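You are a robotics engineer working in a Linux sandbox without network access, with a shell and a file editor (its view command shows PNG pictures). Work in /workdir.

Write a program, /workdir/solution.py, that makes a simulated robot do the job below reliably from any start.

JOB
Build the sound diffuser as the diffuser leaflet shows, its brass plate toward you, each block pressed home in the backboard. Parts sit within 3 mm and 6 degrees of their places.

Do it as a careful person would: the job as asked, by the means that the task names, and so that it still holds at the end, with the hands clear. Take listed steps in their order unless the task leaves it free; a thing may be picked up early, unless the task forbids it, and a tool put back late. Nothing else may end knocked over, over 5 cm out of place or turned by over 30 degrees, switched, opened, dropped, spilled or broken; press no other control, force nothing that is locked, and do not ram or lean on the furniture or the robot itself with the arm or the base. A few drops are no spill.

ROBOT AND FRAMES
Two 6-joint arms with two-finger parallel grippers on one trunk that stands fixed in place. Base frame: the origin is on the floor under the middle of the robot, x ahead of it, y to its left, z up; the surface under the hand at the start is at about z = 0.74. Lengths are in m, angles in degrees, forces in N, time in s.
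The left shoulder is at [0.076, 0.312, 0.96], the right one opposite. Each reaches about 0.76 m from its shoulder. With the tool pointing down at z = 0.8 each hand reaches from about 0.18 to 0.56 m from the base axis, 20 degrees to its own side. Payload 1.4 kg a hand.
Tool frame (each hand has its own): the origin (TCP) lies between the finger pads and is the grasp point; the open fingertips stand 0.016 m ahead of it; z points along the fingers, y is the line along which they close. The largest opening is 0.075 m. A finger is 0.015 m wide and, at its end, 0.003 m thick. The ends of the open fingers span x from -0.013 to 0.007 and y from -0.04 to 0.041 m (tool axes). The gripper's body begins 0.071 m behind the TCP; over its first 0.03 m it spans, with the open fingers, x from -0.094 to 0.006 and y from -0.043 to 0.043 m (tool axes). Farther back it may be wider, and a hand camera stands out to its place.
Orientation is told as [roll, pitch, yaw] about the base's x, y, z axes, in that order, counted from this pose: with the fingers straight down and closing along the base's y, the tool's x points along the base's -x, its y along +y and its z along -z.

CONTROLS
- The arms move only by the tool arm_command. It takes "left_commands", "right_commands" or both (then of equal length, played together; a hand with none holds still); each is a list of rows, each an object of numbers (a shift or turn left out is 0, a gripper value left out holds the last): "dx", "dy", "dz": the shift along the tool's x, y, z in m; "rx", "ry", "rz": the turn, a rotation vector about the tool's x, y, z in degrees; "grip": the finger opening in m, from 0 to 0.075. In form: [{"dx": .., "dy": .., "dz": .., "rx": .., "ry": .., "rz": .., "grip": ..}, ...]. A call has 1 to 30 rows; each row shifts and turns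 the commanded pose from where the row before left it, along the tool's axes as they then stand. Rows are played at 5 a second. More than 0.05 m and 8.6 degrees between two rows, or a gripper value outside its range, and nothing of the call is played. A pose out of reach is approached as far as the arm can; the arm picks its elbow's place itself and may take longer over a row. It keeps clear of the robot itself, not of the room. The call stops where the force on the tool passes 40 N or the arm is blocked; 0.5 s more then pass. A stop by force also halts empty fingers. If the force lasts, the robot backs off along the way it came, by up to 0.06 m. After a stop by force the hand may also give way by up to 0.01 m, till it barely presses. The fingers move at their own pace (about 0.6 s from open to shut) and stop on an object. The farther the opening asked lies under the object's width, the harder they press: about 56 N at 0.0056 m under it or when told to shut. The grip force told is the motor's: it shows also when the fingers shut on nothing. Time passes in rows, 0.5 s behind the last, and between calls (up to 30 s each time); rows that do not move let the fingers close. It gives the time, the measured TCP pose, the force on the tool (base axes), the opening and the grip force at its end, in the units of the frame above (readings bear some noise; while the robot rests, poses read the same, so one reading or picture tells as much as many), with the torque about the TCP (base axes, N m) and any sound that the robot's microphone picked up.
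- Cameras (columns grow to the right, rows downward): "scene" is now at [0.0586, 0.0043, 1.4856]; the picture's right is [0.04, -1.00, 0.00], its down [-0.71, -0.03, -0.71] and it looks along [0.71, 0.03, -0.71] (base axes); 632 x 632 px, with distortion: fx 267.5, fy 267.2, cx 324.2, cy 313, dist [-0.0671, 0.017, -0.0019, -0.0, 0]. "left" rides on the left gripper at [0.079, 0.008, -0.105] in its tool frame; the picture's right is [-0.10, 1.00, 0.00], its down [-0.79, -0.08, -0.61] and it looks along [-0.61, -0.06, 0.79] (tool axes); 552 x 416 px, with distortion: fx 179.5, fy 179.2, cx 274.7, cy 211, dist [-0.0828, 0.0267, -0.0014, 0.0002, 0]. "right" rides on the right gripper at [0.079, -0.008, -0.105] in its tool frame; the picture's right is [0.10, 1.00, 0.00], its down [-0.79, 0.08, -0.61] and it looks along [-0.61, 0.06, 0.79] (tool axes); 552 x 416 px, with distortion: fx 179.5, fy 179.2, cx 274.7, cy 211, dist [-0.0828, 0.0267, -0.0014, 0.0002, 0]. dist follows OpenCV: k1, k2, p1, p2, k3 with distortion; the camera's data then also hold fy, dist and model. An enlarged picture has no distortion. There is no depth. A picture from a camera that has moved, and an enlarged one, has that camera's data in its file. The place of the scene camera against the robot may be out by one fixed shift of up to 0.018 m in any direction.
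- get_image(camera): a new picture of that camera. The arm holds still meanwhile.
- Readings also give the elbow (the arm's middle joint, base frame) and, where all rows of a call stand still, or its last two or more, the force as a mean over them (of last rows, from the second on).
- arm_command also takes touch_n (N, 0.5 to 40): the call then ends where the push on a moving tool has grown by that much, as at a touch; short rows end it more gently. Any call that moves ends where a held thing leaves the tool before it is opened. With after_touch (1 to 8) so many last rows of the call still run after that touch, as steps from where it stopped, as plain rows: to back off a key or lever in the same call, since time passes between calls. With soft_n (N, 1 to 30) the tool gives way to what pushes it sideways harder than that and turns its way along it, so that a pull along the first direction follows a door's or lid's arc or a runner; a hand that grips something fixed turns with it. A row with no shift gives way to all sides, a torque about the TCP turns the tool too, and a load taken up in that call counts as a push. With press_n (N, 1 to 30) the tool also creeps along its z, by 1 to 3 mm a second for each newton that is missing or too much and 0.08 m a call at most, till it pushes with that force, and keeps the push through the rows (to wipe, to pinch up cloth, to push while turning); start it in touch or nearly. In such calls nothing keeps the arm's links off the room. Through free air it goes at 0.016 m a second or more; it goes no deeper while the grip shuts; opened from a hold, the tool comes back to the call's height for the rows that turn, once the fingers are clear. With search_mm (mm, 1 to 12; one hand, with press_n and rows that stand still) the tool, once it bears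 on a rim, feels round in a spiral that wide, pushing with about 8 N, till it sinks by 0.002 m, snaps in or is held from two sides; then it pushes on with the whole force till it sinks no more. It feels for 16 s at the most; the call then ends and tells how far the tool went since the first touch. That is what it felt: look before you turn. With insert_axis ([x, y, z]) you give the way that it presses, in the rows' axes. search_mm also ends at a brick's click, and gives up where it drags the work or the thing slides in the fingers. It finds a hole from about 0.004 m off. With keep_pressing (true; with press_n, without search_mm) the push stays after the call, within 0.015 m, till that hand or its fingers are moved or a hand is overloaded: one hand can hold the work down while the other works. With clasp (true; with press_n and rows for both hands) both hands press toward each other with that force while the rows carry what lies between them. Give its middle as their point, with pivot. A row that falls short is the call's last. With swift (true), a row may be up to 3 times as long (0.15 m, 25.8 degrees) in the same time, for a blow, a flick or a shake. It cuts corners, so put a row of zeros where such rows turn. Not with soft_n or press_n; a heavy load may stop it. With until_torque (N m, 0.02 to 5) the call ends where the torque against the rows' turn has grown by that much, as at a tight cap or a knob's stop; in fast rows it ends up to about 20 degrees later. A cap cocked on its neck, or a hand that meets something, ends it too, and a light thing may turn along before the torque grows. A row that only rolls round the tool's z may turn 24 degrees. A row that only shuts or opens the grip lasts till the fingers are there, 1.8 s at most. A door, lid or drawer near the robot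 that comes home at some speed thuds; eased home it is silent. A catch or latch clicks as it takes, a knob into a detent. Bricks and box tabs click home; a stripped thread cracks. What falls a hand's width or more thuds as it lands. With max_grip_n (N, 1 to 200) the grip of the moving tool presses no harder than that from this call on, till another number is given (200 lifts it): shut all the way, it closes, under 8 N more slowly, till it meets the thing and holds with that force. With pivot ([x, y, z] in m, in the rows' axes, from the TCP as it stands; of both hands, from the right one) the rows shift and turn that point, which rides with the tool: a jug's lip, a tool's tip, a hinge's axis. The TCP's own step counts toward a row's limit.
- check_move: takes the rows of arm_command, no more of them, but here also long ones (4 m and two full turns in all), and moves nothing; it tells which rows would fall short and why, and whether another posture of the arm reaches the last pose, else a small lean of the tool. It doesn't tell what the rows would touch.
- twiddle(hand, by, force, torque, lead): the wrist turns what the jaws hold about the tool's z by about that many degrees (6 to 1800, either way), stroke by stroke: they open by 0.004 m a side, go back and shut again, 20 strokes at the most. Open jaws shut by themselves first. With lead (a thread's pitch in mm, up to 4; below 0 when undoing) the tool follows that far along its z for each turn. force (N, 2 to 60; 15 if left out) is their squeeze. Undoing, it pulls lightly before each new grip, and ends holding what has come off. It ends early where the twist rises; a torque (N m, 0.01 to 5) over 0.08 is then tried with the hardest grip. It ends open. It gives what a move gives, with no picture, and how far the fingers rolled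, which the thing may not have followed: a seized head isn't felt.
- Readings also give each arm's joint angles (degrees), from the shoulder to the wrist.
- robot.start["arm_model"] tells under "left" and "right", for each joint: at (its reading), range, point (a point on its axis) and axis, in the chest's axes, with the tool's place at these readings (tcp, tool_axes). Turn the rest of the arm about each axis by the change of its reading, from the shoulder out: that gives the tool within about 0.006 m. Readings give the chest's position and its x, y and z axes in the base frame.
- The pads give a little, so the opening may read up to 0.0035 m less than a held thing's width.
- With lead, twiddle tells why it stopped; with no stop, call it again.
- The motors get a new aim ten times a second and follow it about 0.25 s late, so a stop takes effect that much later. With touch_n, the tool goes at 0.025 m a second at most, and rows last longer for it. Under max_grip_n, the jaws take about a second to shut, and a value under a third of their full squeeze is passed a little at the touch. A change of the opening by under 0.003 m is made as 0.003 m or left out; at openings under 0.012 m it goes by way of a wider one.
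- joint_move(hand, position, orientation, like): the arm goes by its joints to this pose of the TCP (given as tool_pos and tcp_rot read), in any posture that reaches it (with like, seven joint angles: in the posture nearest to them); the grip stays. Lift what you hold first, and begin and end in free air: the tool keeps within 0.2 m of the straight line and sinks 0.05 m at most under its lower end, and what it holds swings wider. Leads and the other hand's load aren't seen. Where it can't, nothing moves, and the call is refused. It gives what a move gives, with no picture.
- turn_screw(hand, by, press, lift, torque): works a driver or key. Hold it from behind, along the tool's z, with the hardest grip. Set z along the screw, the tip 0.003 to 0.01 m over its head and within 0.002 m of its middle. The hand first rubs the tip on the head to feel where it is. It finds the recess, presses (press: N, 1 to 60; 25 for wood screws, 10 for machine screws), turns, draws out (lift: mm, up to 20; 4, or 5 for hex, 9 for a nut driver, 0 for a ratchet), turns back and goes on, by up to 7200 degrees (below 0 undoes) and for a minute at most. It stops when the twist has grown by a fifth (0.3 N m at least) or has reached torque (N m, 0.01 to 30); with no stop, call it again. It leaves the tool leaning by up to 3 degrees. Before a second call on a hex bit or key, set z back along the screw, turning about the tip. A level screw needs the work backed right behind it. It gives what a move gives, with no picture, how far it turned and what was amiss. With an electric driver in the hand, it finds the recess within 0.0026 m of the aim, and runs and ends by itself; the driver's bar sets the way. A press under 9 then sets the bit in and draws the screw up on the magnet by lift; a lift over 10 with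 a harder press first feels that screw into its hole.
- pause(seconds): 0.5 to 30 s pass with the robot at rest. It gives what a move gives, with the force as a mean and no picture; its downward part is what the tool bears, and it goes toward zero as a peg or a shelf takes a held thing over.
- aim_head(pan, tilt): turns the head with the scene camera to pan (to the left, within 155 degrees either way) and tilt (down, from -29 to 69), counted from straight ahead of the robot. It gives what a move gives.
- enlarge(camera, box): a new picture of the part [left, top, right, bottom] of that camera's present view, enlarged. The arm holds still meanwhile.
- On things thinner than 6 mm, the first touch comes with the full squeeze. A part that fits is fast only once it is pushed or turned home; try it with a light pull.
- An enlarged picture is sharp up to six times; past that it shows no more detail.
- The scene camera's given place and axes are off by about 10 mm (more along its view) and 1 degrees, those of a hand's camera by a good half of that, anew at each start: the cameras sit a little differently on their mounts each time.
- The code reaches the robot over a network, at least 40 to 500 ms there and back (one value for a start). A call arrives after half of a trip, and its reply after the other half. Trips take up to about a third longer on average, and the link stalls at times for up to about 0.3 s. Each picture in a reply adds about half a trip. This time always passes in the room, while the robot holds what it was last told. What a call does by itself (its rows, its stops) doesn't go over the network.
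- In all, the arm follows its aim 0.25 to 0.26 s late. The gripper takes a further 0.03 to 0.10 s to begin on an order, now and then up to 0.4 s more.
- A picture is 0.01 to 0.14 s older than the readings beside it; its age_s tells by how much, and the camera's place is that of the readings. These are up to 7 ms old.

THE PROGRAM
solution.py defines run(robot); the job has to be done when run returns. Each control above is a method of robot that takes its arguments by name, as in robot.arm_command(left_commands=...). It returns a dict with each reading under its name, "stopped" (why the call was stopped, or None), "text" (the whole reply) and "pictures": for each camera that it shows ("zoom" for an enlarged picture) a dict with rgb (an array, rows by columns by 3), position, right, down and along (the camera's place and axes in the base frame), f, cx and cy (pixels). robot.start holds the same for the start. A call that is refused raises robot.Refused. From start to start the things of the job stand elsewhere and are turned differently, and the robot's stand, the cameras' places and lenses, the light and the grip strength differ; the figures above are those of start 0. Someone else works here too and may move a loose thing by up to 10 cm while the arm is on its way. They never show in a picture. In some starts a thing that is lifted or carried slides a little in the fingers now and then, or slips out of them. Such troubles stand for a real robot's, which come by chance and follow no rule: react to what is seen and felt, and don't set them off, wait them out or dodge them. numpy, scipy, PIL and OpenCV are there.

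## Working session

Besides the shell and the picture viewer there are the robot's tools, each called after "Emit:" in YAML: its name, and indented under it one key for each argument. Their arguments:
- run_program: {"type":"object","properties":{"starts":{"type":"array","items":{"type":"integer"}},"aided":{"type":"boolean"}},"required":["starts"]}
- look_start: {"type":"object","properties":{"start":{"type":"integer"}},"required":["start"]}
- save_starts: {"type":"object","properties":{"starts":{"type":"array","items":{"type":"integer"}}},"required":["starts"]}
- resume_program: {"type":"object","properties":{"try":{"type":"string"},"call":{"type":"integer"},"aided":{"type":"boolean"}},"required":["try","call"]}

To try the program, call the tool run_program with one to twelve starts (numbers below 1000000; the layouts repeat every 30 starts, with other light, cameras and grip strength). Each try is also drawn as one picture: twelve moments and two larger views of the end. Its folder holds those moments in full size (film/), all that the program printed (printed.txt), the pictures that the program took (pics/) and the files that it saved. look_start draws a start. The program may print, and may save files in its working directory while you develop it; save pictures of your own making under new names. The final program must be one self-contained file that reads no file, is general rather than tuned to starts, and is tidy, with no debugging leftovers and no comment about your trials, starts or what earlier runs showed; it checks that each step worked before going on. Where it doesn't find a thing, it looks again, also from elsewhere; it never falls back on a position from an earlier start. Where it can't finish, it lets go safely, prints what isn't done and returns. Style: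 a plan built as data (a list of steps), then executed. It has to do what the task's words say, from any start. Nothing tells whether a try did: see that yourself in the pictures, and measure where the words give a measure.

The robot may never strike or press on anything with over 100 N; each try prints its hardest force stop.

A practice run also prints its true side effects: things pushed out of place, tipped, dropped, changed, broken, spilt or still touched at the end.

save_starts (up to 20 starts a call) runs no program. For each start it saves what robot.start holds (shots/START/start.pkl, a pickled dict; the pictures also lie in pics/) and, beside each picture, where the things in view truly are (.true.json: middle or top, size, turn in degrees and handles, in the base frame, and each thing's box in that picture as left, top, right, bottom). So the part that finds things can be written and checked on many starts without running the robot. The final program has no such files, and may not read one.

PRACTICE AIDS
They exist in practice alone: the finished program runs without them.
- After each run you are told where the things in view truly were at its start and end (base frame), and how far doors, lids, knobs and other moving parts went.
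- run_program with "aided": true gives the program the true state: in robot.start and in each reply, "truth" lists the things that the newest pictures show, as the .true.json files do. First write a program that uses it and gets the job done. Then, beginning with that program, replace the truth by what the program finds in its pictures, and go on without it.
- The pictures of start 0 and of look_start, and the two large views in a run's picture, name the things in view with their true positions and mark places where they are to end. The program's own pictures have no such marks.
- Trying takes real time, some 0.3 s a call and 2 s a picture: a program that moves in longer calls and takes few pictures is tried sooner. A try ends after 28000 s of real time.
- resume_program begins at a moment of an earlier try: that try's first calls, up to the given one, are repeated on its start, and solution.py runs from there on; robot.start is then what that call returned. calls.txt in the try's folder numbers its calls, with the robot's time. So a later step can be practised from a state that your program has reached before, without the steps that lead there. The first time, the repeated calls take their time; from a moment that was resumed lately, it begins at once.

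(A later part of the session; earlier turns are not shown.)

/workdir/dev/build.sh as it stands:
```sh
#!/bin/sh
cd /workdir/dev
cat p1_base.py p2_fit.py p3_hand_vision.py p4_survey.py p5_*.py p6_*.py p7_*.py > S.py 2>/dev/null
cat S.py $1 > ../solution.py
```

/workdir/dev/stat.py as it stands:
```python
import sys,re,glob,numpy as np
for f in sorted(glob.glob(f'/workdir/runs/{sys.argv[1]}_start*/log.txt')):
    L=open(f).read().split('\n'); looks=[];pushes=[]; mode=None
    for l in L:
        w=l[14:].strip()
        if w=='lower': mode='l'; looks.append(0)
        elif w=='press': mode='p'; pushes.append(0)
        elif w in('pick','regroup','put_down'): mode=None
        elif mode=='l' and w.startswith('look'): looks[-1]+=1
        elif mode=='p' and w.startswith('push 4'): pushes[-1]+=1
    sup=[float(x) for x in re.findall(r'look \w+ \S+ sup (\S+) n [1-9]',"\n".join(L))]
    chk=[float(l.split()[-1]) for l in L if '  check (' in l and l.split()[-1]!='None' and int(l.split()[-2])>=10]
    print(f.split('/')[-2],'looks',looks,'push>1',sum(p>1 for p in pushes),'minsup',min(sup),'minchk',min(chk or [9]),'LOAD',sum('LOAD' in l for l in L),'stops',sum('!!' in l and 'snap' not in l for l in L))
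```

```bash
cd /workdir/dev; mkdir -p v042; cp p*.py v042/; ./build.sh tail.py
```

```text
(no output)
```

Emit:
run_program:
  starts: [104,107,108,109,110,111,112,113,114,115,116,117]

```text
start 104: the program ran to its end; ended at 557 s after 370 calls; force stops 0; side effects: none; picture: runs/042_start104/film.png
truly, at the start (base frame, m): short block middle [0.45, 0.22, 0.768], turned -93.0 degrees; tall block middle [0.61, -0.29, 0.793], turned -93.0 degrees; medium block middle [0.53, -0.215, 0.781], turned -91.0 degrees; tall block middle [0.51, 0.295, 0.793], turned -90.0 degrees; short block middle [0.45, -0.215, 0.768], turned -89.0 degrees; medium block middle [0.45, 0.145, 0.781], turned -83.0 degrees; extra tall block middle [0.53, 0.22, 0.806], turned -86.0 degrees; short block middle [0.53, 0.145, 0.768], turned -88.0 degrees; extra tall block middle [0.51, -0.365, 0.806], turned -83.0 degrees; tall block middle [0.45, -0.29, 0.793], turned -94.0 degrees; short block middle [0.61, 0.145, 0.768], turned -95.0 degrees; extra tall block middle [0.61, 0.22, 0.806], turned -88.0 degrees; medium block middle [0.61, -0.215, 0.781], turned -96.0 degrees; tall block middle [0.53, -0.29, 0.793], turned -97.0 degrees; reel deck zero button middle [0.258, 0.625, 0.894], slid to -0.0 (shut 0.0, open 0.002); reel deck stop button middle [0.216, 0.625, 0.894], slid to -0.0 (shut 0.0, open 0.002)
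truly, at the end (base frame, m): short block middle [0.476, 0.049, 0.779], turned -90.0 degrees; tall block middle [0.476, -0.077, 0.804], turned -90.0 degrees; medium block middle [0.476, -0.035, 0.791], turned -90.0 degrees; tall block middle [0.56, 0.05, 0.804], turned -90.0 degrees; short block middle [0.477, -0.119, 0.779], turned -90.0 degrees; medium block middle [0.518, 0.049, 0.791], turned -90.0 degrees; extra tall block middle [0.518, 0.007, 0.816], turned -89.0 degrees; short block middle [0.518, -0.077, 0.779], turned -89.0 degrees; extra tall block middle [0.519, -0.119, 0.816], turned -90.0 degrees; tall block middle [0.561, -0.118, 0.804], turned -90.0 degrees; extra tall block middle [0.56, -0.034, 0.816], turned -89.0 degrees; medium block middle [0.56, -0.076, 0.791], turned -89.0 degrees; tall block middle [0.476, 0.007, 0.804], turned -90.0 degrees; reel deck zero button middle [0.258, 0.625, 0.894], slid to -0.0 (shut 0.0, open 0.002); reel deck stop button middle [0.216, 0.625, 0.894], slid to -0.0 (shut 0.0, open 0.002); reel deck play button middle [0.174, 0.625, 0.894], slid to -0.0 (shut 0.0, open 0.002)
truly, parts that move: reel deck zero button slides from 0 (shut) to 2 (open) mm: -0 at the start, -0 to -0 on the way, -0 at the end; reel deck stop button slides from 0 (shut) to 2 (open) mm: -0 at the start, -0 to -0 on the way, -0 at the end; reel deck play button slides from 0 (shut) to 2 (open) mm: -0 at the start, -0 to -0 on the way, -0 at the end
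The diffuser is built.

start 107: the program ran to its end; ended at 560 s after 380 calls; force stops 0; side effects: none; picture: runs/042_start107/film.png
truly, at the start (base frame, m): short block middle [0.45, 0.22, 0.768], turned -93.0 degrees; tall block middle [0.61, -0.29, 0.793], turned -93.0 degrees; medium block middle [0.53, -0.215, 0.781], turned -91.0 degrees; tall block middle [0.51, 0.295, 0.793], turned -90.0 degrees; short block middle [0.45, -0.215, 0.768], turned -89.0 degrees; medium block middle [0.45, 0.145, 0.781], turned -83.0 degrees; extra tall block middle [0.53, 0.22, 0.806], turned -86.0 degrees; short block middle [0.53, 0.145, 0.768], turned -88.0 degrees; extra tall block middle [0.51, -0.365, 0.806], turned -83.0 degrees; tall block middle [0.45, -0.29, 0.793], turned -94.0 degrees; short block middle [0.61, 0.145, 0.768], turned -95.0 degrees; extra tall block middle [0.61, 0.22, 0.806], turned -88.0 degrees; medium block middle [0.61, -0.215, 0.781], turned -96.0 degrees; tall block middle [0.53, -0.29, 0.793], turned -97.0 degrees; reel deck zero button middle [0.258, 0.625, 0.894], slid to -0.0 (shut 0.0, open 0.002); reel deck stop button middle [0.216, 0.625, 0.894], slid to -0.0 (shut 0.0, open 0.002)
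truly, at the end (base frame, m): short block middle [0.479, 0.049, 0.779], turned -89.0 degrees; tall block middle [0.563, -0.119, 0.804], turned -90.0 degrees; medium block middle [0.479, -0.035, 0.791], turned -90.0 degrees; tall block middle [0.563, 0.049, 0.804], turned -90.0 degrees; short block middle [0.479, -0.119, 0.779], turned -90.0 degrees; medium block middle [0.521, 0.049, 0.791], turned -90.0 degrees; extra tall block middle [0.521, 0.007, 0.816], turned -89.0 degrees; short block middle [0.521, -0.077, 0.779], turned -89.0 degrees; extra tall block middle [0.521, -0.119, 0.816], turned -90.0 degrees; tall block middle [0.479, 0.007, 0.804], turned -90.0 degrees; extra tall block middle [0.563, -0.035, 0.816], turned -90.0 degrees; medium block middle [0.563, -0.077, 0.791], turned -90.0 degrees; tall block middle [0.479, -0.077, 0.804], turned -90.0 degrees; reel deck zero button middle [0.258, 0.625, 0.894], slid to -0.0 (shut 0.0, open 0.002); reel deck stop button middle [0.216, 0.625, 0.894], slid to -0.0 (shut 0.0, open 0.002); reel deck play button middle [0.174, 0.625, 0.894], slid to -0.0 (shut 0.0, open 0.002)
truly, parts that move: reel deck zero button slides from 0 (shut) to 2 (open) mm: -0 at the start, -0 to -0 on the way, -0 at the end; reel deck stop button slides from 0 (shut) to 2 (open) mm: -0 at the start, -0 to -0 on the way, -0 at the end; reel deck play button slides from 0 (shut) to 2 (open) mm: -0 at the start, -0 to -0 on the way, -0 at the end
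Seat the tall block of row 3, column 4: the tall block has slipped out of the right hand
The diffuser is built.

start 108: the program ran to its end; ended at 749 s after 471 calls; force stops 0; side effects: none; picture: runs/042_start108/film.png
truly, at the start (base frame, m): short block middle [0.45, 0.22, 0.768], turned -93.0 degrees; tall block middle [0.61, -0.29, 0.793], turned -93.0 degrees; medium block middle [0.53, -0.215, 0.781], turned -91.0 degrees; tall block middle [0.51, 0.295, 0.793], turned -90.0 degrees; short block middle [0.45, -0.215, 0.768], turned -89.0 degrees; medium block middle [0.45, 0.145, 0.781], turned -83.0 degrees; extra tall block middle [0.53, 0.22, 0.806], turned -86.0 degrees; short block middle [0.53, 0.145, 0.768], turned -88.0 degrees; extra tall block middle [0.51, -0.365, 0.806], turned -83.0 degrees; tall block middle [0.45, -0.29, 0.793], turned -94.0 degrees; short block middle [0.61, 0.145, 0.768], turned -95.0 degrees; extra tall block middle [0.61, 0.22, 0.806], turned -88.0 degrees; medium block middle [0.61, -0.215, 0.781], turned -96.0 degrees; tall block middle [0.53, -0.29, 0.793], turned -97.0 degrees; diffuser backboard middle [0.52, -0.035, 0.761], turned -90.0 degrees; diffuser tray middle [0.56, -0.035, 0.751], turned -90.0 degrees
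truly, at the end (base frame, m): short block middle [0.559, 0.008, 0.779], turned -89.0 degrees; tall block middle [0.475, 0.007, 0.804], turned -89.0 degrees; medium block middle [0.475, -0.035, 0.791], turned -90.0 degrees; tall block middle [0.558, 0.05, 0.804], turned -89.0 degrees; short block middle [0.476, -0.119, 0.779], turned -89.0 degrees; medium block middle [0.516, 0.05, 0.791], turned -89.0 degrees; extra tall block middle [0.559, -0.034, 0.816], turned -89.0 degrees; short block middle [0.474, 0.049, 0.779], turned -89.0 degrees; extra tall block middle [0.518, -0.118, 0.816], turned -90.0 degrees; tall block middle [0.476, -0.077, 0.804], turned -90.0 degrees; short block middle [0.518, -0.076, 0.779], turned -89.0 degrees; extra tall block middle [0.517, 0.008, 0.816], turned -89.0 degrees; medium block middle [0.56, -0.076, 0.791], turned -89.0 degrees; tall block middle [0.56, -0.118, 0.804], turned -89.0 degrees; reel deck zero button middle [0.258, 0.625, 0.894], slid to -0.0 (shut 0.0, open 0.002); reel deck stop button middle [0.216, 0.625, 0.894], slid to -0.0 (shut 0.0, open 0.002)
truly, parts that move: reel deck play button slides from 0 (shut) to 2 (open) mm: -0 at the start, -0 to -0 on the way, -0 at the end; reel deck wind button slides from 0 (shut) to 2 (open) mm: -0 at the start, -0 to -0 on the way, -0 at the end; reel deck zero button slides from 0 (shut) to 2 (open) mm: -0 at the start, -0 to -0 on the way, -0 at the end; reel deck stop button slides from 0 (shut) to 2 (open) mm: -0 at the start, -0 to -0 on the way, -0 at the end
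Seat the medium block of row 3, column 3: the medium block has slipped out of the right hand
Seat the medium block of row 3, column 3: the left arm was sent out of reach
Seat the extra tall block of row 1, column 3: the left hand ended far from where it was sent
Seat the extra tall block of row 1, column 3: the left hand ended far from where it was sent
Seat the extra tall block of row 1, column 3: the left hand ended far from where it was sent
Seat the extra tall block of row 1, column 3: the left hand's picture does not show the things where they were
The diffuser is built.

start 109: the program ran to its end; ended at 642 s after 425 calls; force stops 0; side effects: none; picture: runs/042_start109/film.png
truly, at the start (base frame, m): short block middle [0.45, 0.22, 0.768], turned -93.0 degrees; tall block middle [0.61, -0.29, 0.793], turned -93.0 degrees; medium block middle [0.53, -0.215, 0.781], turned -91.0 degrees; tall block middle [0.51, 0.295, 0.793], turned -90.0 degrees; short block middle [0.45, -0.215, 0.768], turned -89.0 degrees; medium block middle [0.45, 0.145, 0.781], turned -83.0 degrees; extra tall block middle [0.53, 0.22, 0.806], turned -86.0 degrees; short block middle [0.53, 0.145, 0.768], turned -88.0 degrees; extra tall block middle [0.51, -0.365, 0.806], turned -83.0 degrees; tall block middle [0.45, -0.29, 0.793], turned -94.0 degrees; short block middle [0.61, 0.145, 0.768], turned -95.0 degrees; extra tall block middle [0.61, 0.22, 0.806], turned -88.0 degrees; medium block middle [0.61, -0.215, 0.781], turned -96.0 degrees; tall block middle [0.53, -0.29, 0.793], turned -97.0 degrees; diffuser backboard middle [0.52, -0.035, 0.761], turned -90.0 degrees; diffuser tray middle [0.56, -0.035, 0.751], turned -90.0 degrees
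truly, at the end (base frame, m): short block middle [0.477, 0.049, 0.779], turned -90.0 degrees; tall block middle [0.561, -0.119, 0.804], turned -90.0 degrees; medium block middle [0.477, -0.035, 0.791], turned -90.0 degrees; tall block middle [0.561, 0.049, 0.804], turned -90.0 degrees; short block middle [0.477, -0.119, 0.779], turned -89.0 degrees; medium block middle [0.519, 0.049, 0.791], turned -90.0 degrees; extra tall block middle [0.519, 0.007, 0.816], turned -89.0 degrees; short block middle [0.519, -0.077, 0.779], turned -89.0 degrees; extra tall block middle [0.519, -0.119, 0.816], turned -90.0 degrees; tall block middle [0.477, 0.007, 0.804], turned -89.0 degrees; short block middle [0.561, 0.007, 0.779], turned -90.0 degrees; extra tall block middle [0.561, -0.035, 0.816], turned -90.0 degrees; medium block middle [0.561, -0.077, 0.791], turned -90.0 degrees; tall block middle [0.477, -0.077, 0.804], turned -90.0 degrees; reel deck zero button middle [0.258, 0.625, 0.894], slid to -0.0 (shut 0.0, open 0.002); reel deck stop button middle [0.216, 0.625, 0.894], slid to -0.0 (shut 0.0, open 0.002)
truly, parts that move: reel deck zero button slides from 0 (shut) to 2 (open) mm: -0 at the start, -0 to -0 on the way, -0 at the end; reel deck stop button slides from 0 (shut) to 2 (open) mm: -0 at the start, -0 to -0 on the way, -0 at the end
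Seat the tall block of row 3, column 2: the tall block has slipped out of the right hand
The diffuser is built.

start 110: the program ran to its end; ended at 605 s after 377 calls; force stops 0; side effects: none; picture: runs/042_start110/film.png
truly, at the start (base frame, m): short block middle [0.45, 0.22, 0.768], turned -93.0 degrees; tall block middle [0.61, -0.29, 0.793], turned -93.0 degrees; medium block middle [0.53, -0.215, 0.781], turned -91.0 degrees; tall block middle [0.51, 0.295, 0.793], turned -90.0 degrees; short block middle [0.45, -0.215, 0.768], turned -89.0 degrees; medium block middle [0.45, 0.145, 0.781], turned -83.0 degrees; extra tall block middle [0.53, 0.22, 0.806], turned -86.0 degrees; short block middle [0.53, 0.145, 0.768], turned -88.0 degrees; extra tall block middle [0.51, -0.365, 0.806], turned -83.0 degrees; tall block middle [0.45, -0.29, 0.793], turned -94.0 degrees; short block middle [0.61, 0.145, 0.768], turned -95.0 degrees; extra tall block middle [0.61, 0.22, 0.806], turned -88.0 degrees; medium block middle [0.61, -0.215, 0.781], turned -96.0 degrees; tall block middle [0.53, -0.29, 0.793], turned -97.0 degrees; reel deck zero button middle [0.258, 0.625, 0.894], slid to -0.0 (shut 0.0, open 0.002); reel deck stop button middle [0.216, 0.625, 0.894], slid to -0.0 (shut 0.0, open 0.002)
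truly, at the end (base frame, m): short block middle [0.516, -0.077, 0.779], turned -90.0 degrees; tall block middle [0.475, 0.007, 0.804], turned -91.0 degrees; medium block middle [0.475, -0.035, 0.791], turned -91.0 degrees; tall block middle [0.559, 0.048, 0.804], turned -90.0 degrees; short block middle [0.474, -0.119, 0.779], turned -90.0 degrees; medium block middle [0.517, 0.049, 0.791], turned -91.0 degrees; extra tall block middle [0.517, 0.007, 0.816], turned -90.0 degrees; short block middle [0.475, 0.049, 0.779], turned -90.0 degrees; extra tall block middle [0.516, -0.119, 0.816], turned -90.0 degrees; tall block middle [0.558, -0.12, 0.804], turned -91.0 degrees; extra tall block middle [0.559, -0.036, 0.816], turned -90.0 degrees; medium block middle [0.558, -0.078, 0.791], turned -90.0 degrees; tall block middle [0.474, -0.077, 0.804], turned -91.0 degrees; reel deck zero button middle [0.258, 0.625, 0.894], slid to -0.0 (shut 0.0, open 0.002); reel deck stop button middle [0.216, 0.625, 0.894], slid to -0.0 (shut 0.0, open 0.002); reel deck play button middle [0.174, 0.625, 0.894], slid to -0.0 (shut 0.0, open 0.002)
truly, parts that move: reel deck zero button slides from 0 (shut) to 2 (open) mm: -0 at the start, -0 to -0 on the way, -0 at the end; reel deck stop button slides from 0 (shut) to 2 (open) mm: -0 at the start, -0 to -0 on the way, -0 at the end; reel deck play button slides from 0 (shut) to 2 (open) mm: -0 at the start, -0 to -0 on the way, -0 at the end
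The diffuser is built.

start 111: the program ran to its end; ended at 658 s after 418 calls; force stops 0; side effects: none; picture: runs/042_start111/film.png
truly, at the start (base frame, m): short block middle [0.45, 0.22, 0.768], turned -93.0 degrees; tall block middle [0.61, -0.29, 0.793], turned -93.0 degrees; medium block middle [0.53, -0.215, 0.781], turned -91.0 degrees; tall block middle [0.51, 0.295, 0.793], turned -90.0 degrees; short block middle [0.45, -0.215, 0.768], turned -89.0 degrees; medium block middle [0.45, 0.145, 0.781], turned -83.0 degrees; extra tall block middle [0.53, 0.22, 0.806], turned -86.0 degrees; short block middle [0.53, 0.145, 0.768], turned -88.0 degrees; extra tall block middle [0.51, -0.365, 0.806], turned -83.0 degrees; tall block middle [0.45, -0.29, 0.793], turned -94.0 degrees; short block middle [0.61, 0.145, 0.768], turned -95.0 degrees; extra tall block middle [0.61, 0.22, 0.806], turned -88.0 degrees; medium block middle [0.61, -0.215, 0.781], turned -96.0 degrees; tall block middle [0.53, -0.29, 0.793], turned -97.0 degrees; reel deck zero button middle [0.258, 0.625, 0.894], slid to -0.0 (shut 0.0, open 0.002); reel deck stop button middle [0.216, 0.625, 0.894], slid to -0.0 (shut 0.0, open 0.002)
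truly, at the end (base frame, m): short block middle [0.479, 0.049, 0.779], turned -90.0 degrees; tall block middle [0.478, -0.077, 0.804], turned -90.0 degrees; medium block middle [0.562, -0.077, 0.791], turned -90.0 degrees; tall block middle [0.563, 0.049, 0.804], turned -90.0 degrees; short block middle [0.478, -0.119, 0.779], turned -90.0 degrees; medium block middle [0.521, 0.049, 0.791], turned -90.0 degrees; extra tall block middle [0.52, 0.007, 0.816], turned -89.0 degrees; short block middle [0.52, -0.077, 0.779], turned -90.0 degrees; extra tall block middle [0.52, -0.119, 0.816], turned -90.0 degrees; tall block middle [0.562, -0.119, 0.804], turned -90.0 degrees; extra tall block middle [0.562, -0.035, 0.816], turned -90.0 degrees; medium block middle [0.478, -0.035, 0.791], turned -90.0 degrees; tall block middle [0.478, 0.007, 0.804], turned -90.0 degrees; reel deck zero button middle [0.258, 0.625, 0.894], slid to -0.0 (shut 0.0, open 0.002); reel deck stop button middle [0.216, 0.625, 0.894], slid to -0.0 (shut 0.0, open 0.002); reel deck play button middle [0.174, 0.625, 0.894], slid to -0.0 (shut 0.0, open 0.002)
truly, parts that move: reel deck zero button slides from 0 (shut) to 2 (open) mm: -0 at the start, -0 to -0 on the way, -0 at the end; reel deck stop button slides from 0 (shut) to 2 (open) mm: -0 at the start, -0 to -0 on the way, -0 at the end; reel deck play button slides from 0 (shut) to 2 (open) mm: -0 at the start, -0 to -0 on the way, -0 at the end
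Seat the medium block of row 1, column 4: the block had slid too far in the fingers and was put down
Seat the medium block of row 1, column 4: the medium block has slipped out of the right hand
Seat the tall block of row 3, column 2: the tall block has slipped out of the right hand
The diffuser is built.

start 112: the program ran to its end; ended at 509 s after 375 calls; force stops 0; side effects: none; picture: runs/042_start112/film.png
truly, at the start (base frame, m): short block middle [0.45, 0.22, 0.768], turned -93.0 degrees; tall block middle [0.61, -0.29, 0.793], turned -93.0 degrees; medium block middle [0.53, -0.215, 0.781], turned -91.0 degrees; tall block middle [0.51, 0.295, 0.793], turned -90.0 degrees; short block middle [0.45, -0.215, 0.768], turned -89.0 degrees; medium block middle [0.45, 0.145, 0.781], turned -83.0 degrees; extra tall block middle [0.53, 0.22, 0.806], turned -86.0 degrees; short block middle [0.53, 0.145, 0.768], turned -88.0 degrees; extra tall block middle [0.51, -0.365, 0.806], turned -83.0 degrees; tall block middle [0.45, -0.29, 0.793], turned -94.0 degrees; short block middle [0.61, 0.145, 0.768], turned -95.0 degrees; extra tall block middle [0.61, 0.22, 0.806], turned -88.0 degrees; medium block middle [0.61, -0.215, 0.781], turned -96.0 degrees; tall block middle [0.53, -0.29, 0.793], turned -97.0 degrees; diffuser backboard middle [0.52, -0.035, 0.761], turned -90.0 degrees; diffuser tray middle [0.56, -0.035, 0.751], turned -90.0 degrees
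truly, at the end (base frame, m): short block middle [0.52, -0.077, 0.779], turned -89.0 degrees; tall block middle [0.478, 0.007, 0.804], turned -91.0 degrees; medium block middle [0.478, -0.035, 0.791], turned -90.0 degrees; tall block middle [0.562, 0.049, 0.804], turned -89.0 degrees; short block middle [0.478, -0.119, 0.779], turned -90.0 degrees; medium block middle [0.52, 0.049, 0.791], turned -90.0 degrees; extra tall block middle [0.562, -0.035, 0.816], turned -90.0 degrees; short block middle [0.478, 0.049, 0.779], turned -90.0 degrees; extra tall block middle [0.52, -0.119, 0.816], turned -90.0 degrees; tall block middle [0.478, -0.077, 0.804], turned -89.0 degrees; short block middle [0.562, 0.007, 0.779], turned -90.0 degrees; extra tall block middle [0.52, 0.007, 0.816], turned -89.0 degrees; medium block middle [0.562, -0.077, 0.791], turned -90.0 degrees; tall block middle [0.562, -0.119, 0.804], turned -90.0 degrees; reel deck zero button middle [0.258, 0.625, 0.894], slid to -0.0 (shut 0.0, open 0.002); reel deck stop button middle [0.216, 0.625, 0.894], slid to -0.0 (shut 0.0, open 0.002)
truly, parts that move: reel deck zero button slides from 0 (shut) to 2 (open) mm: -0 at the start, -0 to -0 on the way, -0 at the end; reel deck stop button slides from 0 (shut) to 2 (open) mm: -0 at the start, -0 to -0 on the way, -0 at the end
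Seat the short block of row 3, column 1: the short block is not where it was
The diffuser is built.

start 113: the program ran to its end; ended at 519 s after 378 calls; force stops 0; side effects: none; picture: runs/042_start113/film.png
truly, at the start (base frame, m): short block middle [0.45, 0.22, 0.768], turned -93.0 degrees; tall block middle [0.61, -0.29, 0.793], turned -93.0 degrees; medium block middle [0.53, -0.215, 0.781], turned -91.0 degrees; tall block middle [0.51, 0.295, 0.793], turned -90.0 degrees; short block middle [0.45, -0.215, 0.768], turned -89.0 degrees; medium block middle [0.45, 0.145, 0.781], turned -83.0 degrees; extra tall block middle [0.53, 0.22, 0.806], turned -86.0 degrees; short block middle [0.53, 0.145, 0.768], turned -88.0 degrees; extra tall block middle [0.51, -0.365, 0.806], turned -83.0 degrees; tall block middle [0.45, -0.29, 0.793], turned -94.0 degrees; short block middle [0.61, 0.145, 0.768], turned -95.0 degrees; extra tall block middle [0.61, 0.22, 0.806], turned -88.0 degrees; medium block middle [0.61, -0.215, 0.781], turned -96.0 degrees; tall block middle [0.53, -0.29, 0.793], turned -97.0 degrees; diffuser backboard middle [0.52, -0.035, 0.761], turned -90.0 degrees; diffuser tray middle [0.56, -0.035, 0.751], turned -90.0 degrees
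truly, at the end (base frame, m): short block middle [0.52, -0.077, 0.779], turned -90.0 degrees; tall block middle [0.562, -0.119, 0.804], turned -91.0 degrees; medium block middle [0.478, -0.035, 0.791], turned -90.0 degrees; tall block middle [0.562, 0.049, 0.804], turned -90.0 degrees; short block middle [0.478, -0.119, 0.779], turned -90.0 degrees; medium block middle [0.52, 0.049, 0.791], turned -90.0 degrees; extra tall block middle [0.52, 0.007, 0.816], turned -90.0 degrees; short block middle [0.478, 0.049, 0.779], turned -90.0 degrees; extra tall block middle [0.52, -0.119, 0.816], turned -90.0 degrees; tall block middle [0.478, -0.077, 0.804], turned -91.0 degrees; short block middle [0.562, 0.007, 0.779], turned -90.0 degrees; extra tall block middle [0.562, -0.035, 0.816], turned -90.0 degrees; medium block middle [0.562, -0.077, 0.791], turned -90.0 degrees; tall block middle [0.478, 0.007, 0.804], turned -90.0 degrees; reel deck zero button middle [0.258, 0.625, 0.894], slid to -0.0 (shut 0.0, open 0.002); reel deck stop button middle [0.216, 0.625, 0.894], slid to -0.0 (shut 0.0, open 0.002)
truly, parts that move: reel deck zero button slides from 0 (shut) to 2 (open) mm: -0 at the start, -0 to -0 on the way, -0 at the end; reel deck stop button slides from 0 (shut) to 2 (open) mm: -0 at the start, -0 to -0 on the way, -0 at the end
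The diffuser is built.

start 114: the program ran to its end; ended at 717 s after 404 calls; force stops 0; side effects: none; picture: runs/042_start114/film.png
truly, at the start (base frame, m): short block middle [0.45, 0.22, 0.768], turned -93.0 degrees; tall block middle [0.61, -0.29, 0.793], turned -93.0 degrees; medium block middle [0.53, -0.215, 0.781], turned -91.0 degrees; tall block middle [0.51, 0.295, 0.793], turned -90.0 degrees; short block middle [0.45, -0.215, 0.768], turned -89.0 degrees; medium block middle [0.45, 0.145, 0.781], turned -83.0 degrees; extra tall block middle [0.53, 0.22, 0.806], turned -86.0 degrees; short block middle [0.53, 0.145, 0.768], turned -88.0 degrees; extra tall block middle [0.51, -0.365, 0.806], turned -83.0 degrees; tall block middle [0.45, -0.29, 0.793], turned -94.0 degrees; short block middle [0.61, 0.145, 0.768], turned -95.0 degrees; extra tall block middle [0.61, 0.22, 0.806], turned -88.0 degrees; medium block middle [0.61, -0.215, 0.781], turned -96.0 degrees; tall block middle [0.53, -0.29, 0.793], turned -97.0 degrees; reel deck zero button middle [0.258, 0.625, 0.894], slid to -0.0 (shut 0.0, open 0.002); reel deck stop button middle [0.216, 0.625, 0.894], slid to -0.0 (shut 0.0, open 0.002)
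truly, at the end (base frame, m): short block middle [0.475, 0.049, 0.779], turned -90.0 degrees; tall block middle [0.56, -0.119, 0.804], turned -90.0 degrees; medium block middle [0.476, -0.035, 0.791], turned -90.0 degrees; tall block middle [0.559, 0.049, 0.804], turned -89.0 degrees; short block middle [0.476, -0.119, 0.779], turned -90.0 degrees; medium block middle [0.517, 0.049, 0.791], turned -90.0 degrees; extra tall block middle [0.517, 0.007, 0.816], turned -89.0 degrees; short block middle [0.518, -0.077, 0.779], turned -89.0 degrees; extra tall block middle [0.518, -0.119, 0.816], turned -90.0 degrees; tall block middle [0.476, -0.077, 0.804], turned -90.0 degrees; extra tall block middle [0.56, -0.035, 0.816], turned -89.0 degrees; medium block middle [0.56, -0.077, 0.791], turned -90.0 degrees; tall block middle [0.475, 0.007, 0.804], turned -90.0 degrees; reel deck zero button middle [0.258, 0.625, 0.894], slid to -0.0 (shut 0.0, open 0.002); reel deck stop button middle [0.216, 0.625, 0.894], slid to -0.0 (shut 0.0, open 0.002); reel deck play button middle [0.174, 0.625, 0.894], slid to -0.0 (shut 0.0, open 0.002)
truly, parts that move: reel deck zero button slides from 0 (shut) to 2 (open) mm: -0 at the start, -0 to -0 on the way, -0 at the end; reel deck stop button slides from 0 (shut) to 2 (open) mm: -0 at the start, -0 to -0 on the way, -0 at the end; reel deck play button slides from 0 (shut) to 2 (open) mm: -0 at the start, -0 to -0 on the way, -0 at the end
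Seat the short block of row 3, column 1: the short block is not where it was
Seat the tall block of row 3, column 2: the tall block has slipped out of the right hand
The diffuser is built.

start 115: the program ran to its end; ended at 620 s after 418 calls; force stops 0; side effects: none; picture: runs/042_start115/film.png
truly, at the start (base frame, m): short block middle [0.45, 0.22, 0.768], turned -93.0 degrees; tall block middle [0.61, -0.29, 0.793], turned -93.0 degrees; medium block middle [0.53, -0.215, 0.781], turned -91.0 degrees; tall block middle [0.51, 0.295, 0.793], turned -90.0 degrees; short block middle [0.45, -0.215, 0.768], turned -89.0 degrees; medium block middle [0.45, 0.145, 0.781], turned -83.0 degrees; extra tall block middle [0.53, 0.22, 0.806], turned -86.0 degrees; short block middle [0.53, 0.145, 0.768], turned -88.0 degrees; extra tall block middle [0.51, -0.365, 0.806], turned -83.0 degrees; tall block middle [0.45, -0.29, 0.793], turned -94.0 degrees; short block middle [0.61, 0.145, 0.768], turned -95.0 degrees; extra tall block middle [0.61, 0.22, 0.806], turned -88.0 degrees; medium block middle [0.61, -0.215, 0.781], turned -96.0 degrees; tall block middle [0.53, -0.29, 0.793], turned -97.0 degrees; reel deck zero button middle [0.258, 0.625, 0.894], slid to -0.0 (shut 0.0, open 0.002); reel deck stop button middle [0.216, 0.625, 0.894], slid to -0.0 (shut 0.0, open 0.002)
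truly, at the end (base frame, m): short block middle [0.473, 0.049, 0.779], turned -89.0 degrees; tall block middle [0.559, -0.118, 0.804], turned -90.0 degrees; medium block middle [0.474, -0.035, 0.791], turned -90.0 degrees; tall block middle [0.557, 0.05, 0.804], turned -89.0 degrees; short block middle [0.475, -0.119, 0.779], turned -89.0 degrees; medium block middle [0.515, 0.05, 0.791], turned -89.0 degrees; extra tall block middle [0.558, -0.034, 0.816], turned -89.0 degrees; short block middle [0.517, -0.076, 0.779], turned -88.0 degrees; extra tall block middle [0.517, -0.118, 0.816], turned -89.0 degrees; tall block middle [0.475, -0.077, 0.804], turned -90.0 degrees; extra tall block middle [0.516, 0.008, 0.816], turned -89.0 degrees; medium block middle [0.559, -0.076, 0.791], turned -90.0 degrees; tall block middle [0.474, 0.007, 0.804], turned -90.0 degrees; reel deck zero button middle [0.258, 0.625, 0.894], slid to -0.0 (shut 0.0, open 0.002); reel deck stop button middle [0.216, 0.625, 0.894], slid to -0.0 (shut 0.0, open 0.002); reel deck play button middle [0.174, 0.625, 0.894], slid to -0.0 (shut 0.0, open 0.002)
truly, parts that move: reel deck zero button slides from 0 (shut) to 2 (open) mm: -0 at the start, -0 to -0 on the way, -0 at the end; reel deck stop button slides from 0 (shut) to 2 (open) mm: -0 at the start, -0 to -0 on the way, -0 at the end; reel deck play button slides from 0 (shut) to 2 (open) mm: -0 at the start, -0 to -0 on the way, -0 at the end
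Seat the medium block of row 1, column 4: the medium block has slipped out of the right hand
Seat the tall block of row 3, column 4: the tall block has slipped out of the right hand
The diffuser is built.

start 116: the program ran to its end; ended at 599 s after 377 calls; force stops 0; side effects: none; picture: runs/042_start116/film.png
truly, at the start (base frame, m): short block middle [0.45, 0.22, 0.768], turned -93.0 degrees; tall block middle [0.61, -0.29, 0.793], turned -93.0 degrees; medium block middle [0.53, -0.215, 0.781], turned -91.0 degrees; tall block middle [0.51, 0.295, 0.793], turned -90.0 degrees; short block middle [0.45, -0.215, 0.768], turned -89.0 degrees; medium block middle [0.45, 0.145, 0.781], turned -83.0 degrees; extra tall block middle [0.53, 0.22, 0.806], turned -86.0 degrees; short block middle [0.53, 0.145, 0.768], turned -88.0 degrees; extra tall block middle [0.51, -0.365, 0.806], turned -83.0 degrees; tall block middle [0.45, -0.29, 0.793], turned -94.0 degrees; short block middle [0.61, 0.145, 0.768], turned -95.0 degrees; extra tall block middle [0.61, 0.22, 0.806], turned -88.0 degrees; medium block middle [0.61, -0.215, 0.781], turned -96.0 degrees; tall block middle [0.53, -0.29, 0.793], turned -97.0 degrees; reel deck zero button middle [0.258, 0.625, 0.894], slid to -0.0 (shut 0.0, open 0.002); reel deck stop button middle [0.216, 0.625, 0.894], slid to -0.0 (shut 0.0, open 0.002)
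truly, at the end (base frame, m): short block middle [0.518, -0.077, 0.779], turned -90.0 degrees; tall block middle [0.476, -0.077, 0.804], turned -90.0 degrees; medium block middle [0.475, -0.035, 0.791], turned -90.0 degrees; tall block middle [0.559, 0.049, 0.804], turned -90.0 degrees; short block middle [0.476, -0.119, 0.779], turned -90.0 degrees; medium block middle [0.517, 0.049, 0.791], turned -90.0 degrees; extra tall block middle [0.559, -0.035, 0.816], turned -90.0 degrees; short block middle [0.475, 0.049, 0.779], turned -90.0 degrees; extra tall block middle [0.518, -0.119, 0.816], turned -90.0 degrees; tall block middle [0.56, -0.119, 0.804], turned -90.0 degrees; extra tall block middle [0.517, 0.007, 0.816], turned -89.0 degrees; medium block middle [0.56, -0.077, 0.791], turned -90.0 degrees; tall block middle [0.475, 0.007, 0.804], turned -90.0 degrees; reel deck zero button middle [0.258, 0.625, 0.894], slid to -0.0 (shut 0.0, open 0.002); reel deck stop button middle [0.216, 0.625, 0.894], slid to -0.0 (shut 0.0, open 0.002); reel deck play button middle [0.174, 0.625, 0.894], slid to -0.0 (shut 0.0, open 0.002)
truly, parts that move: reel deck zero button slides from 0 (shut) to 2 (open) mm: -0 at the start, -0 to -0 on the way, -0 at the end; reel deck stop button slides from 0 (shut) to 2 (open) mm: -0 at the start, -0 to -0 on the way, -0 at the end; reel deck play button slides from 0 (shut) to 2 (open) mm: -0 at the start, -0 to -0 on the way, -0 at the end
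The diffuser is built.

start 117: the program ran to its end; ended at 626 s after 398 calls; force stops 0; side effects: none; picture: runs/042_start117/film.png
truly, at the start (base frame, m): short block middle [0.45, 0.22, 0.768], turned -93.0 degrees; tall block middle [0.61, -0.29, 0.793], turned -93.0 degrees; medium block middle [0.53, -0.215, 0.781], turned -91.0 degrees; tall block middle [0.51, 0.295, 0.793], turned -90.0 degrees; short block middle [0.45, -0.215, 0.768], turned -89.0 degrees; medium block middle [0.45, 0.145, 0.781], turned -83.0 degrees; extra tall block middle [0.53, 0.22, 0.806], turned -86.0 degrees; short block middle [0.53, 0.145, 0.768], turned -88.0 degrees; extra tall block middle [0.51, -0.365, 0.806], turned -83.0 degrees; tall block middle [0.45, -0.29, 0.793], turned -94.0 degrees; short block middle [0.61, 0.145, 0.768], turned -95.0 degrees; extra tall block middle [0.61, 0.22, 0.806], turned -88.0 degrees; medium block middle [0.61, -0.215, 0.781], turned -96.0 degrees; tall block middle [0.53, -0.29, 0.793], turned -97.0 degrees; reel deck zero button middle [0.258, 0.625, 0.894], slid to -0.0 (shut 0.0, open 0.002); reel deck stop button middle [0.216, 0.625, 0.894], slid to -0.0 (shut 0.0, open 0.002)
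truly, at the end (base frame, m): short block middle [0.475, 0.049, 0.779], turned -90.0 degrees; tall block middle [0.475, 0.007, 0.804], turned -90.0 degrees; medium block middle [0.475, -0.035, 0.791], turned -90.0 degrees; tall block middle [0.559, 0.049, 0.804], turned -89.0 degrees; short block middle [0.476, -0.119, 0.779], turned -90.0 degrees; medium block middle [0.517, 0.049, 0.791], turned -90.0 degrees; extra tall block middle [0.517, 0.007, 0.816], turned -89.0 degrees; short block middle [0.518, -0.077, 0.779], turned -89.0 degrees; extra tall block middle [0.518, -0.119, 0.816], turned -90.0 degrees; tall block middle [0.56, -0.119, 0.804], turned -91.0 degrees; extra tall block middle [0.559, -0.035, 0.816], turned -89.0 degrees; medium block middle [0.56, -0.077, 0.791], turned -89.0 degrees; tall block middle [0.476, -0.077, 0.804], turned -90.0 degrees; reel deck zero button middle [0.258, 0.625, 0.894], slid to -0.0 (shut 0.0, open 0.002); reel deck stop button middle [0.216, 0.625, 0.894], slid to -0.0 (shut 0.0, open 0.002); reel deck play button middle [0.174, 0.625, 0.894], slid to -0.0 (shut 0.0, open 0.002)
truly, parts that move: reel deck zero button slides from 0 (shut) to 2 (open) mm: -0 at the start, -0 to -0 on the way, -0 at the end; reel deck stop button slides from 0 (shut) to 2 (open) mm: -0 at the start, -0 to -0 on the way, -0 at the end; reel deck play button slides from 0 (shut) to 2 (open) mm: -0 at the start, -0 to -0 on the way, -0 at the end
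The diffuser is built.
```

```bash
cd /workdir; cat runs/042_start108/printed.txt | head -60; echo; wc runs/042_start108/log.txt; python3 dev/stat.py 042 2>&1 | tail -40
```

```text
Seat the medium block of row 3, column 3: the medium block has slipped out of the right hand
Seat the medium block of row 3, column 3: the left arm was sent out of reach
Seat the extra tall block of row 1, column 3: the left hand ended far from where it was sent
Seat the extra tall block of row 1, column 3: the left hand ended far from where it was sent
Seat the extra tall block of row 1, column 3: the left hand ended far from where it was sent
Seat the extra tall block of row 1, column 3: the left hand's picture does not show the things where they were
The diffuser is built.

  593 14532 72486 runs/042_start108/log.txt
042_start104 looks [3, 3, 3, 5, 6, 5, 5, 7, 7, 7, 7, 9, 12, 10] push>1 0 minsup 0.8 minchk 0.79 LOAD 0 stops 0
042_start107 looks [3, 5, 3, 5, 4, 5, 5, 7, 6, 7, 0, 9, 7, 13, 9] push>1 1 minsup 0.81 minchk 0.53 LOAD 1 stops 1
042_start108 looks [3, 6, 3, 5, 5, 5, 0, 5, 7, 7, 7, 8, 3, 1, 7, 11, 9] push>1 1 minsup 0.77 minchk 0.68 LOAD 0 stops 2
042_start109 looks [3, 3, 3, 5, 5, 7, 5, 7, 7, 0, 8, 7, 8, 13, 9] push>1 0 minsup 0.78 minchk 0.54 LOAD 1 stops 1
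042_start110 looks [3, 3, 6, 5, 6, 7, 5, 7, 7, 7, 7, 8, 11, 9] push>1 0 minsup 0.8 minchk 0.81 LOAD 0 stops 0
042_start111 looks [3, 3, 3, 5, 1, 0, 6, 6, 5, 7, 7, 0, 9, 7, 7, 11, 10] push>1 0 minsup 0.77 minchk 0.57 LOAD 2 stops 1
042_start112 looks [3, 3, 3, 5, 5, 5, 5, 7, 7, 7, 8, 9, 11, 9] push>1 2 minsup 0.78 minchk 0.73 LOAD 0 stops 0
042_start113 looks [4, 3, 3, 5, 6, 6, 5, 7, 8, 7, 7, 8, 11, 12] push>1 0 minsup 0.78 minchk 0.49 LOAD 0 stops 0
042_start114 looks [3, 3, 3, 5, 6, 5, 5, 8, 8, 0, 7, 8, 8, 12, 9] push>1 0 minsup 0.78 minchk 0.78 LOAD 0 stops 0
042_start115 looks [3, 3, 4, 5, 0, 6, 6, 5, 11, 7, 7, 0, 9, 8, 11, 9] push>1 0 minsup 0.77 minchk 0.83 LOAD 0 stops 1
042_start116 looks [3, 3, 4, 5, 5, 7, 5, 7, 8, 7, 7, 7, 11, 11] push>1 0 minsup 0.81 minchk 0.8 LOAD 0 stops 0
042_start117 looks [3, 3, 3, 5, 5, 7, 5, 8, 9, 11, 8, 5, 14, 10] push>1 0 minsup 0.8 minchk 0.66 LOAD 3 stops 0
```

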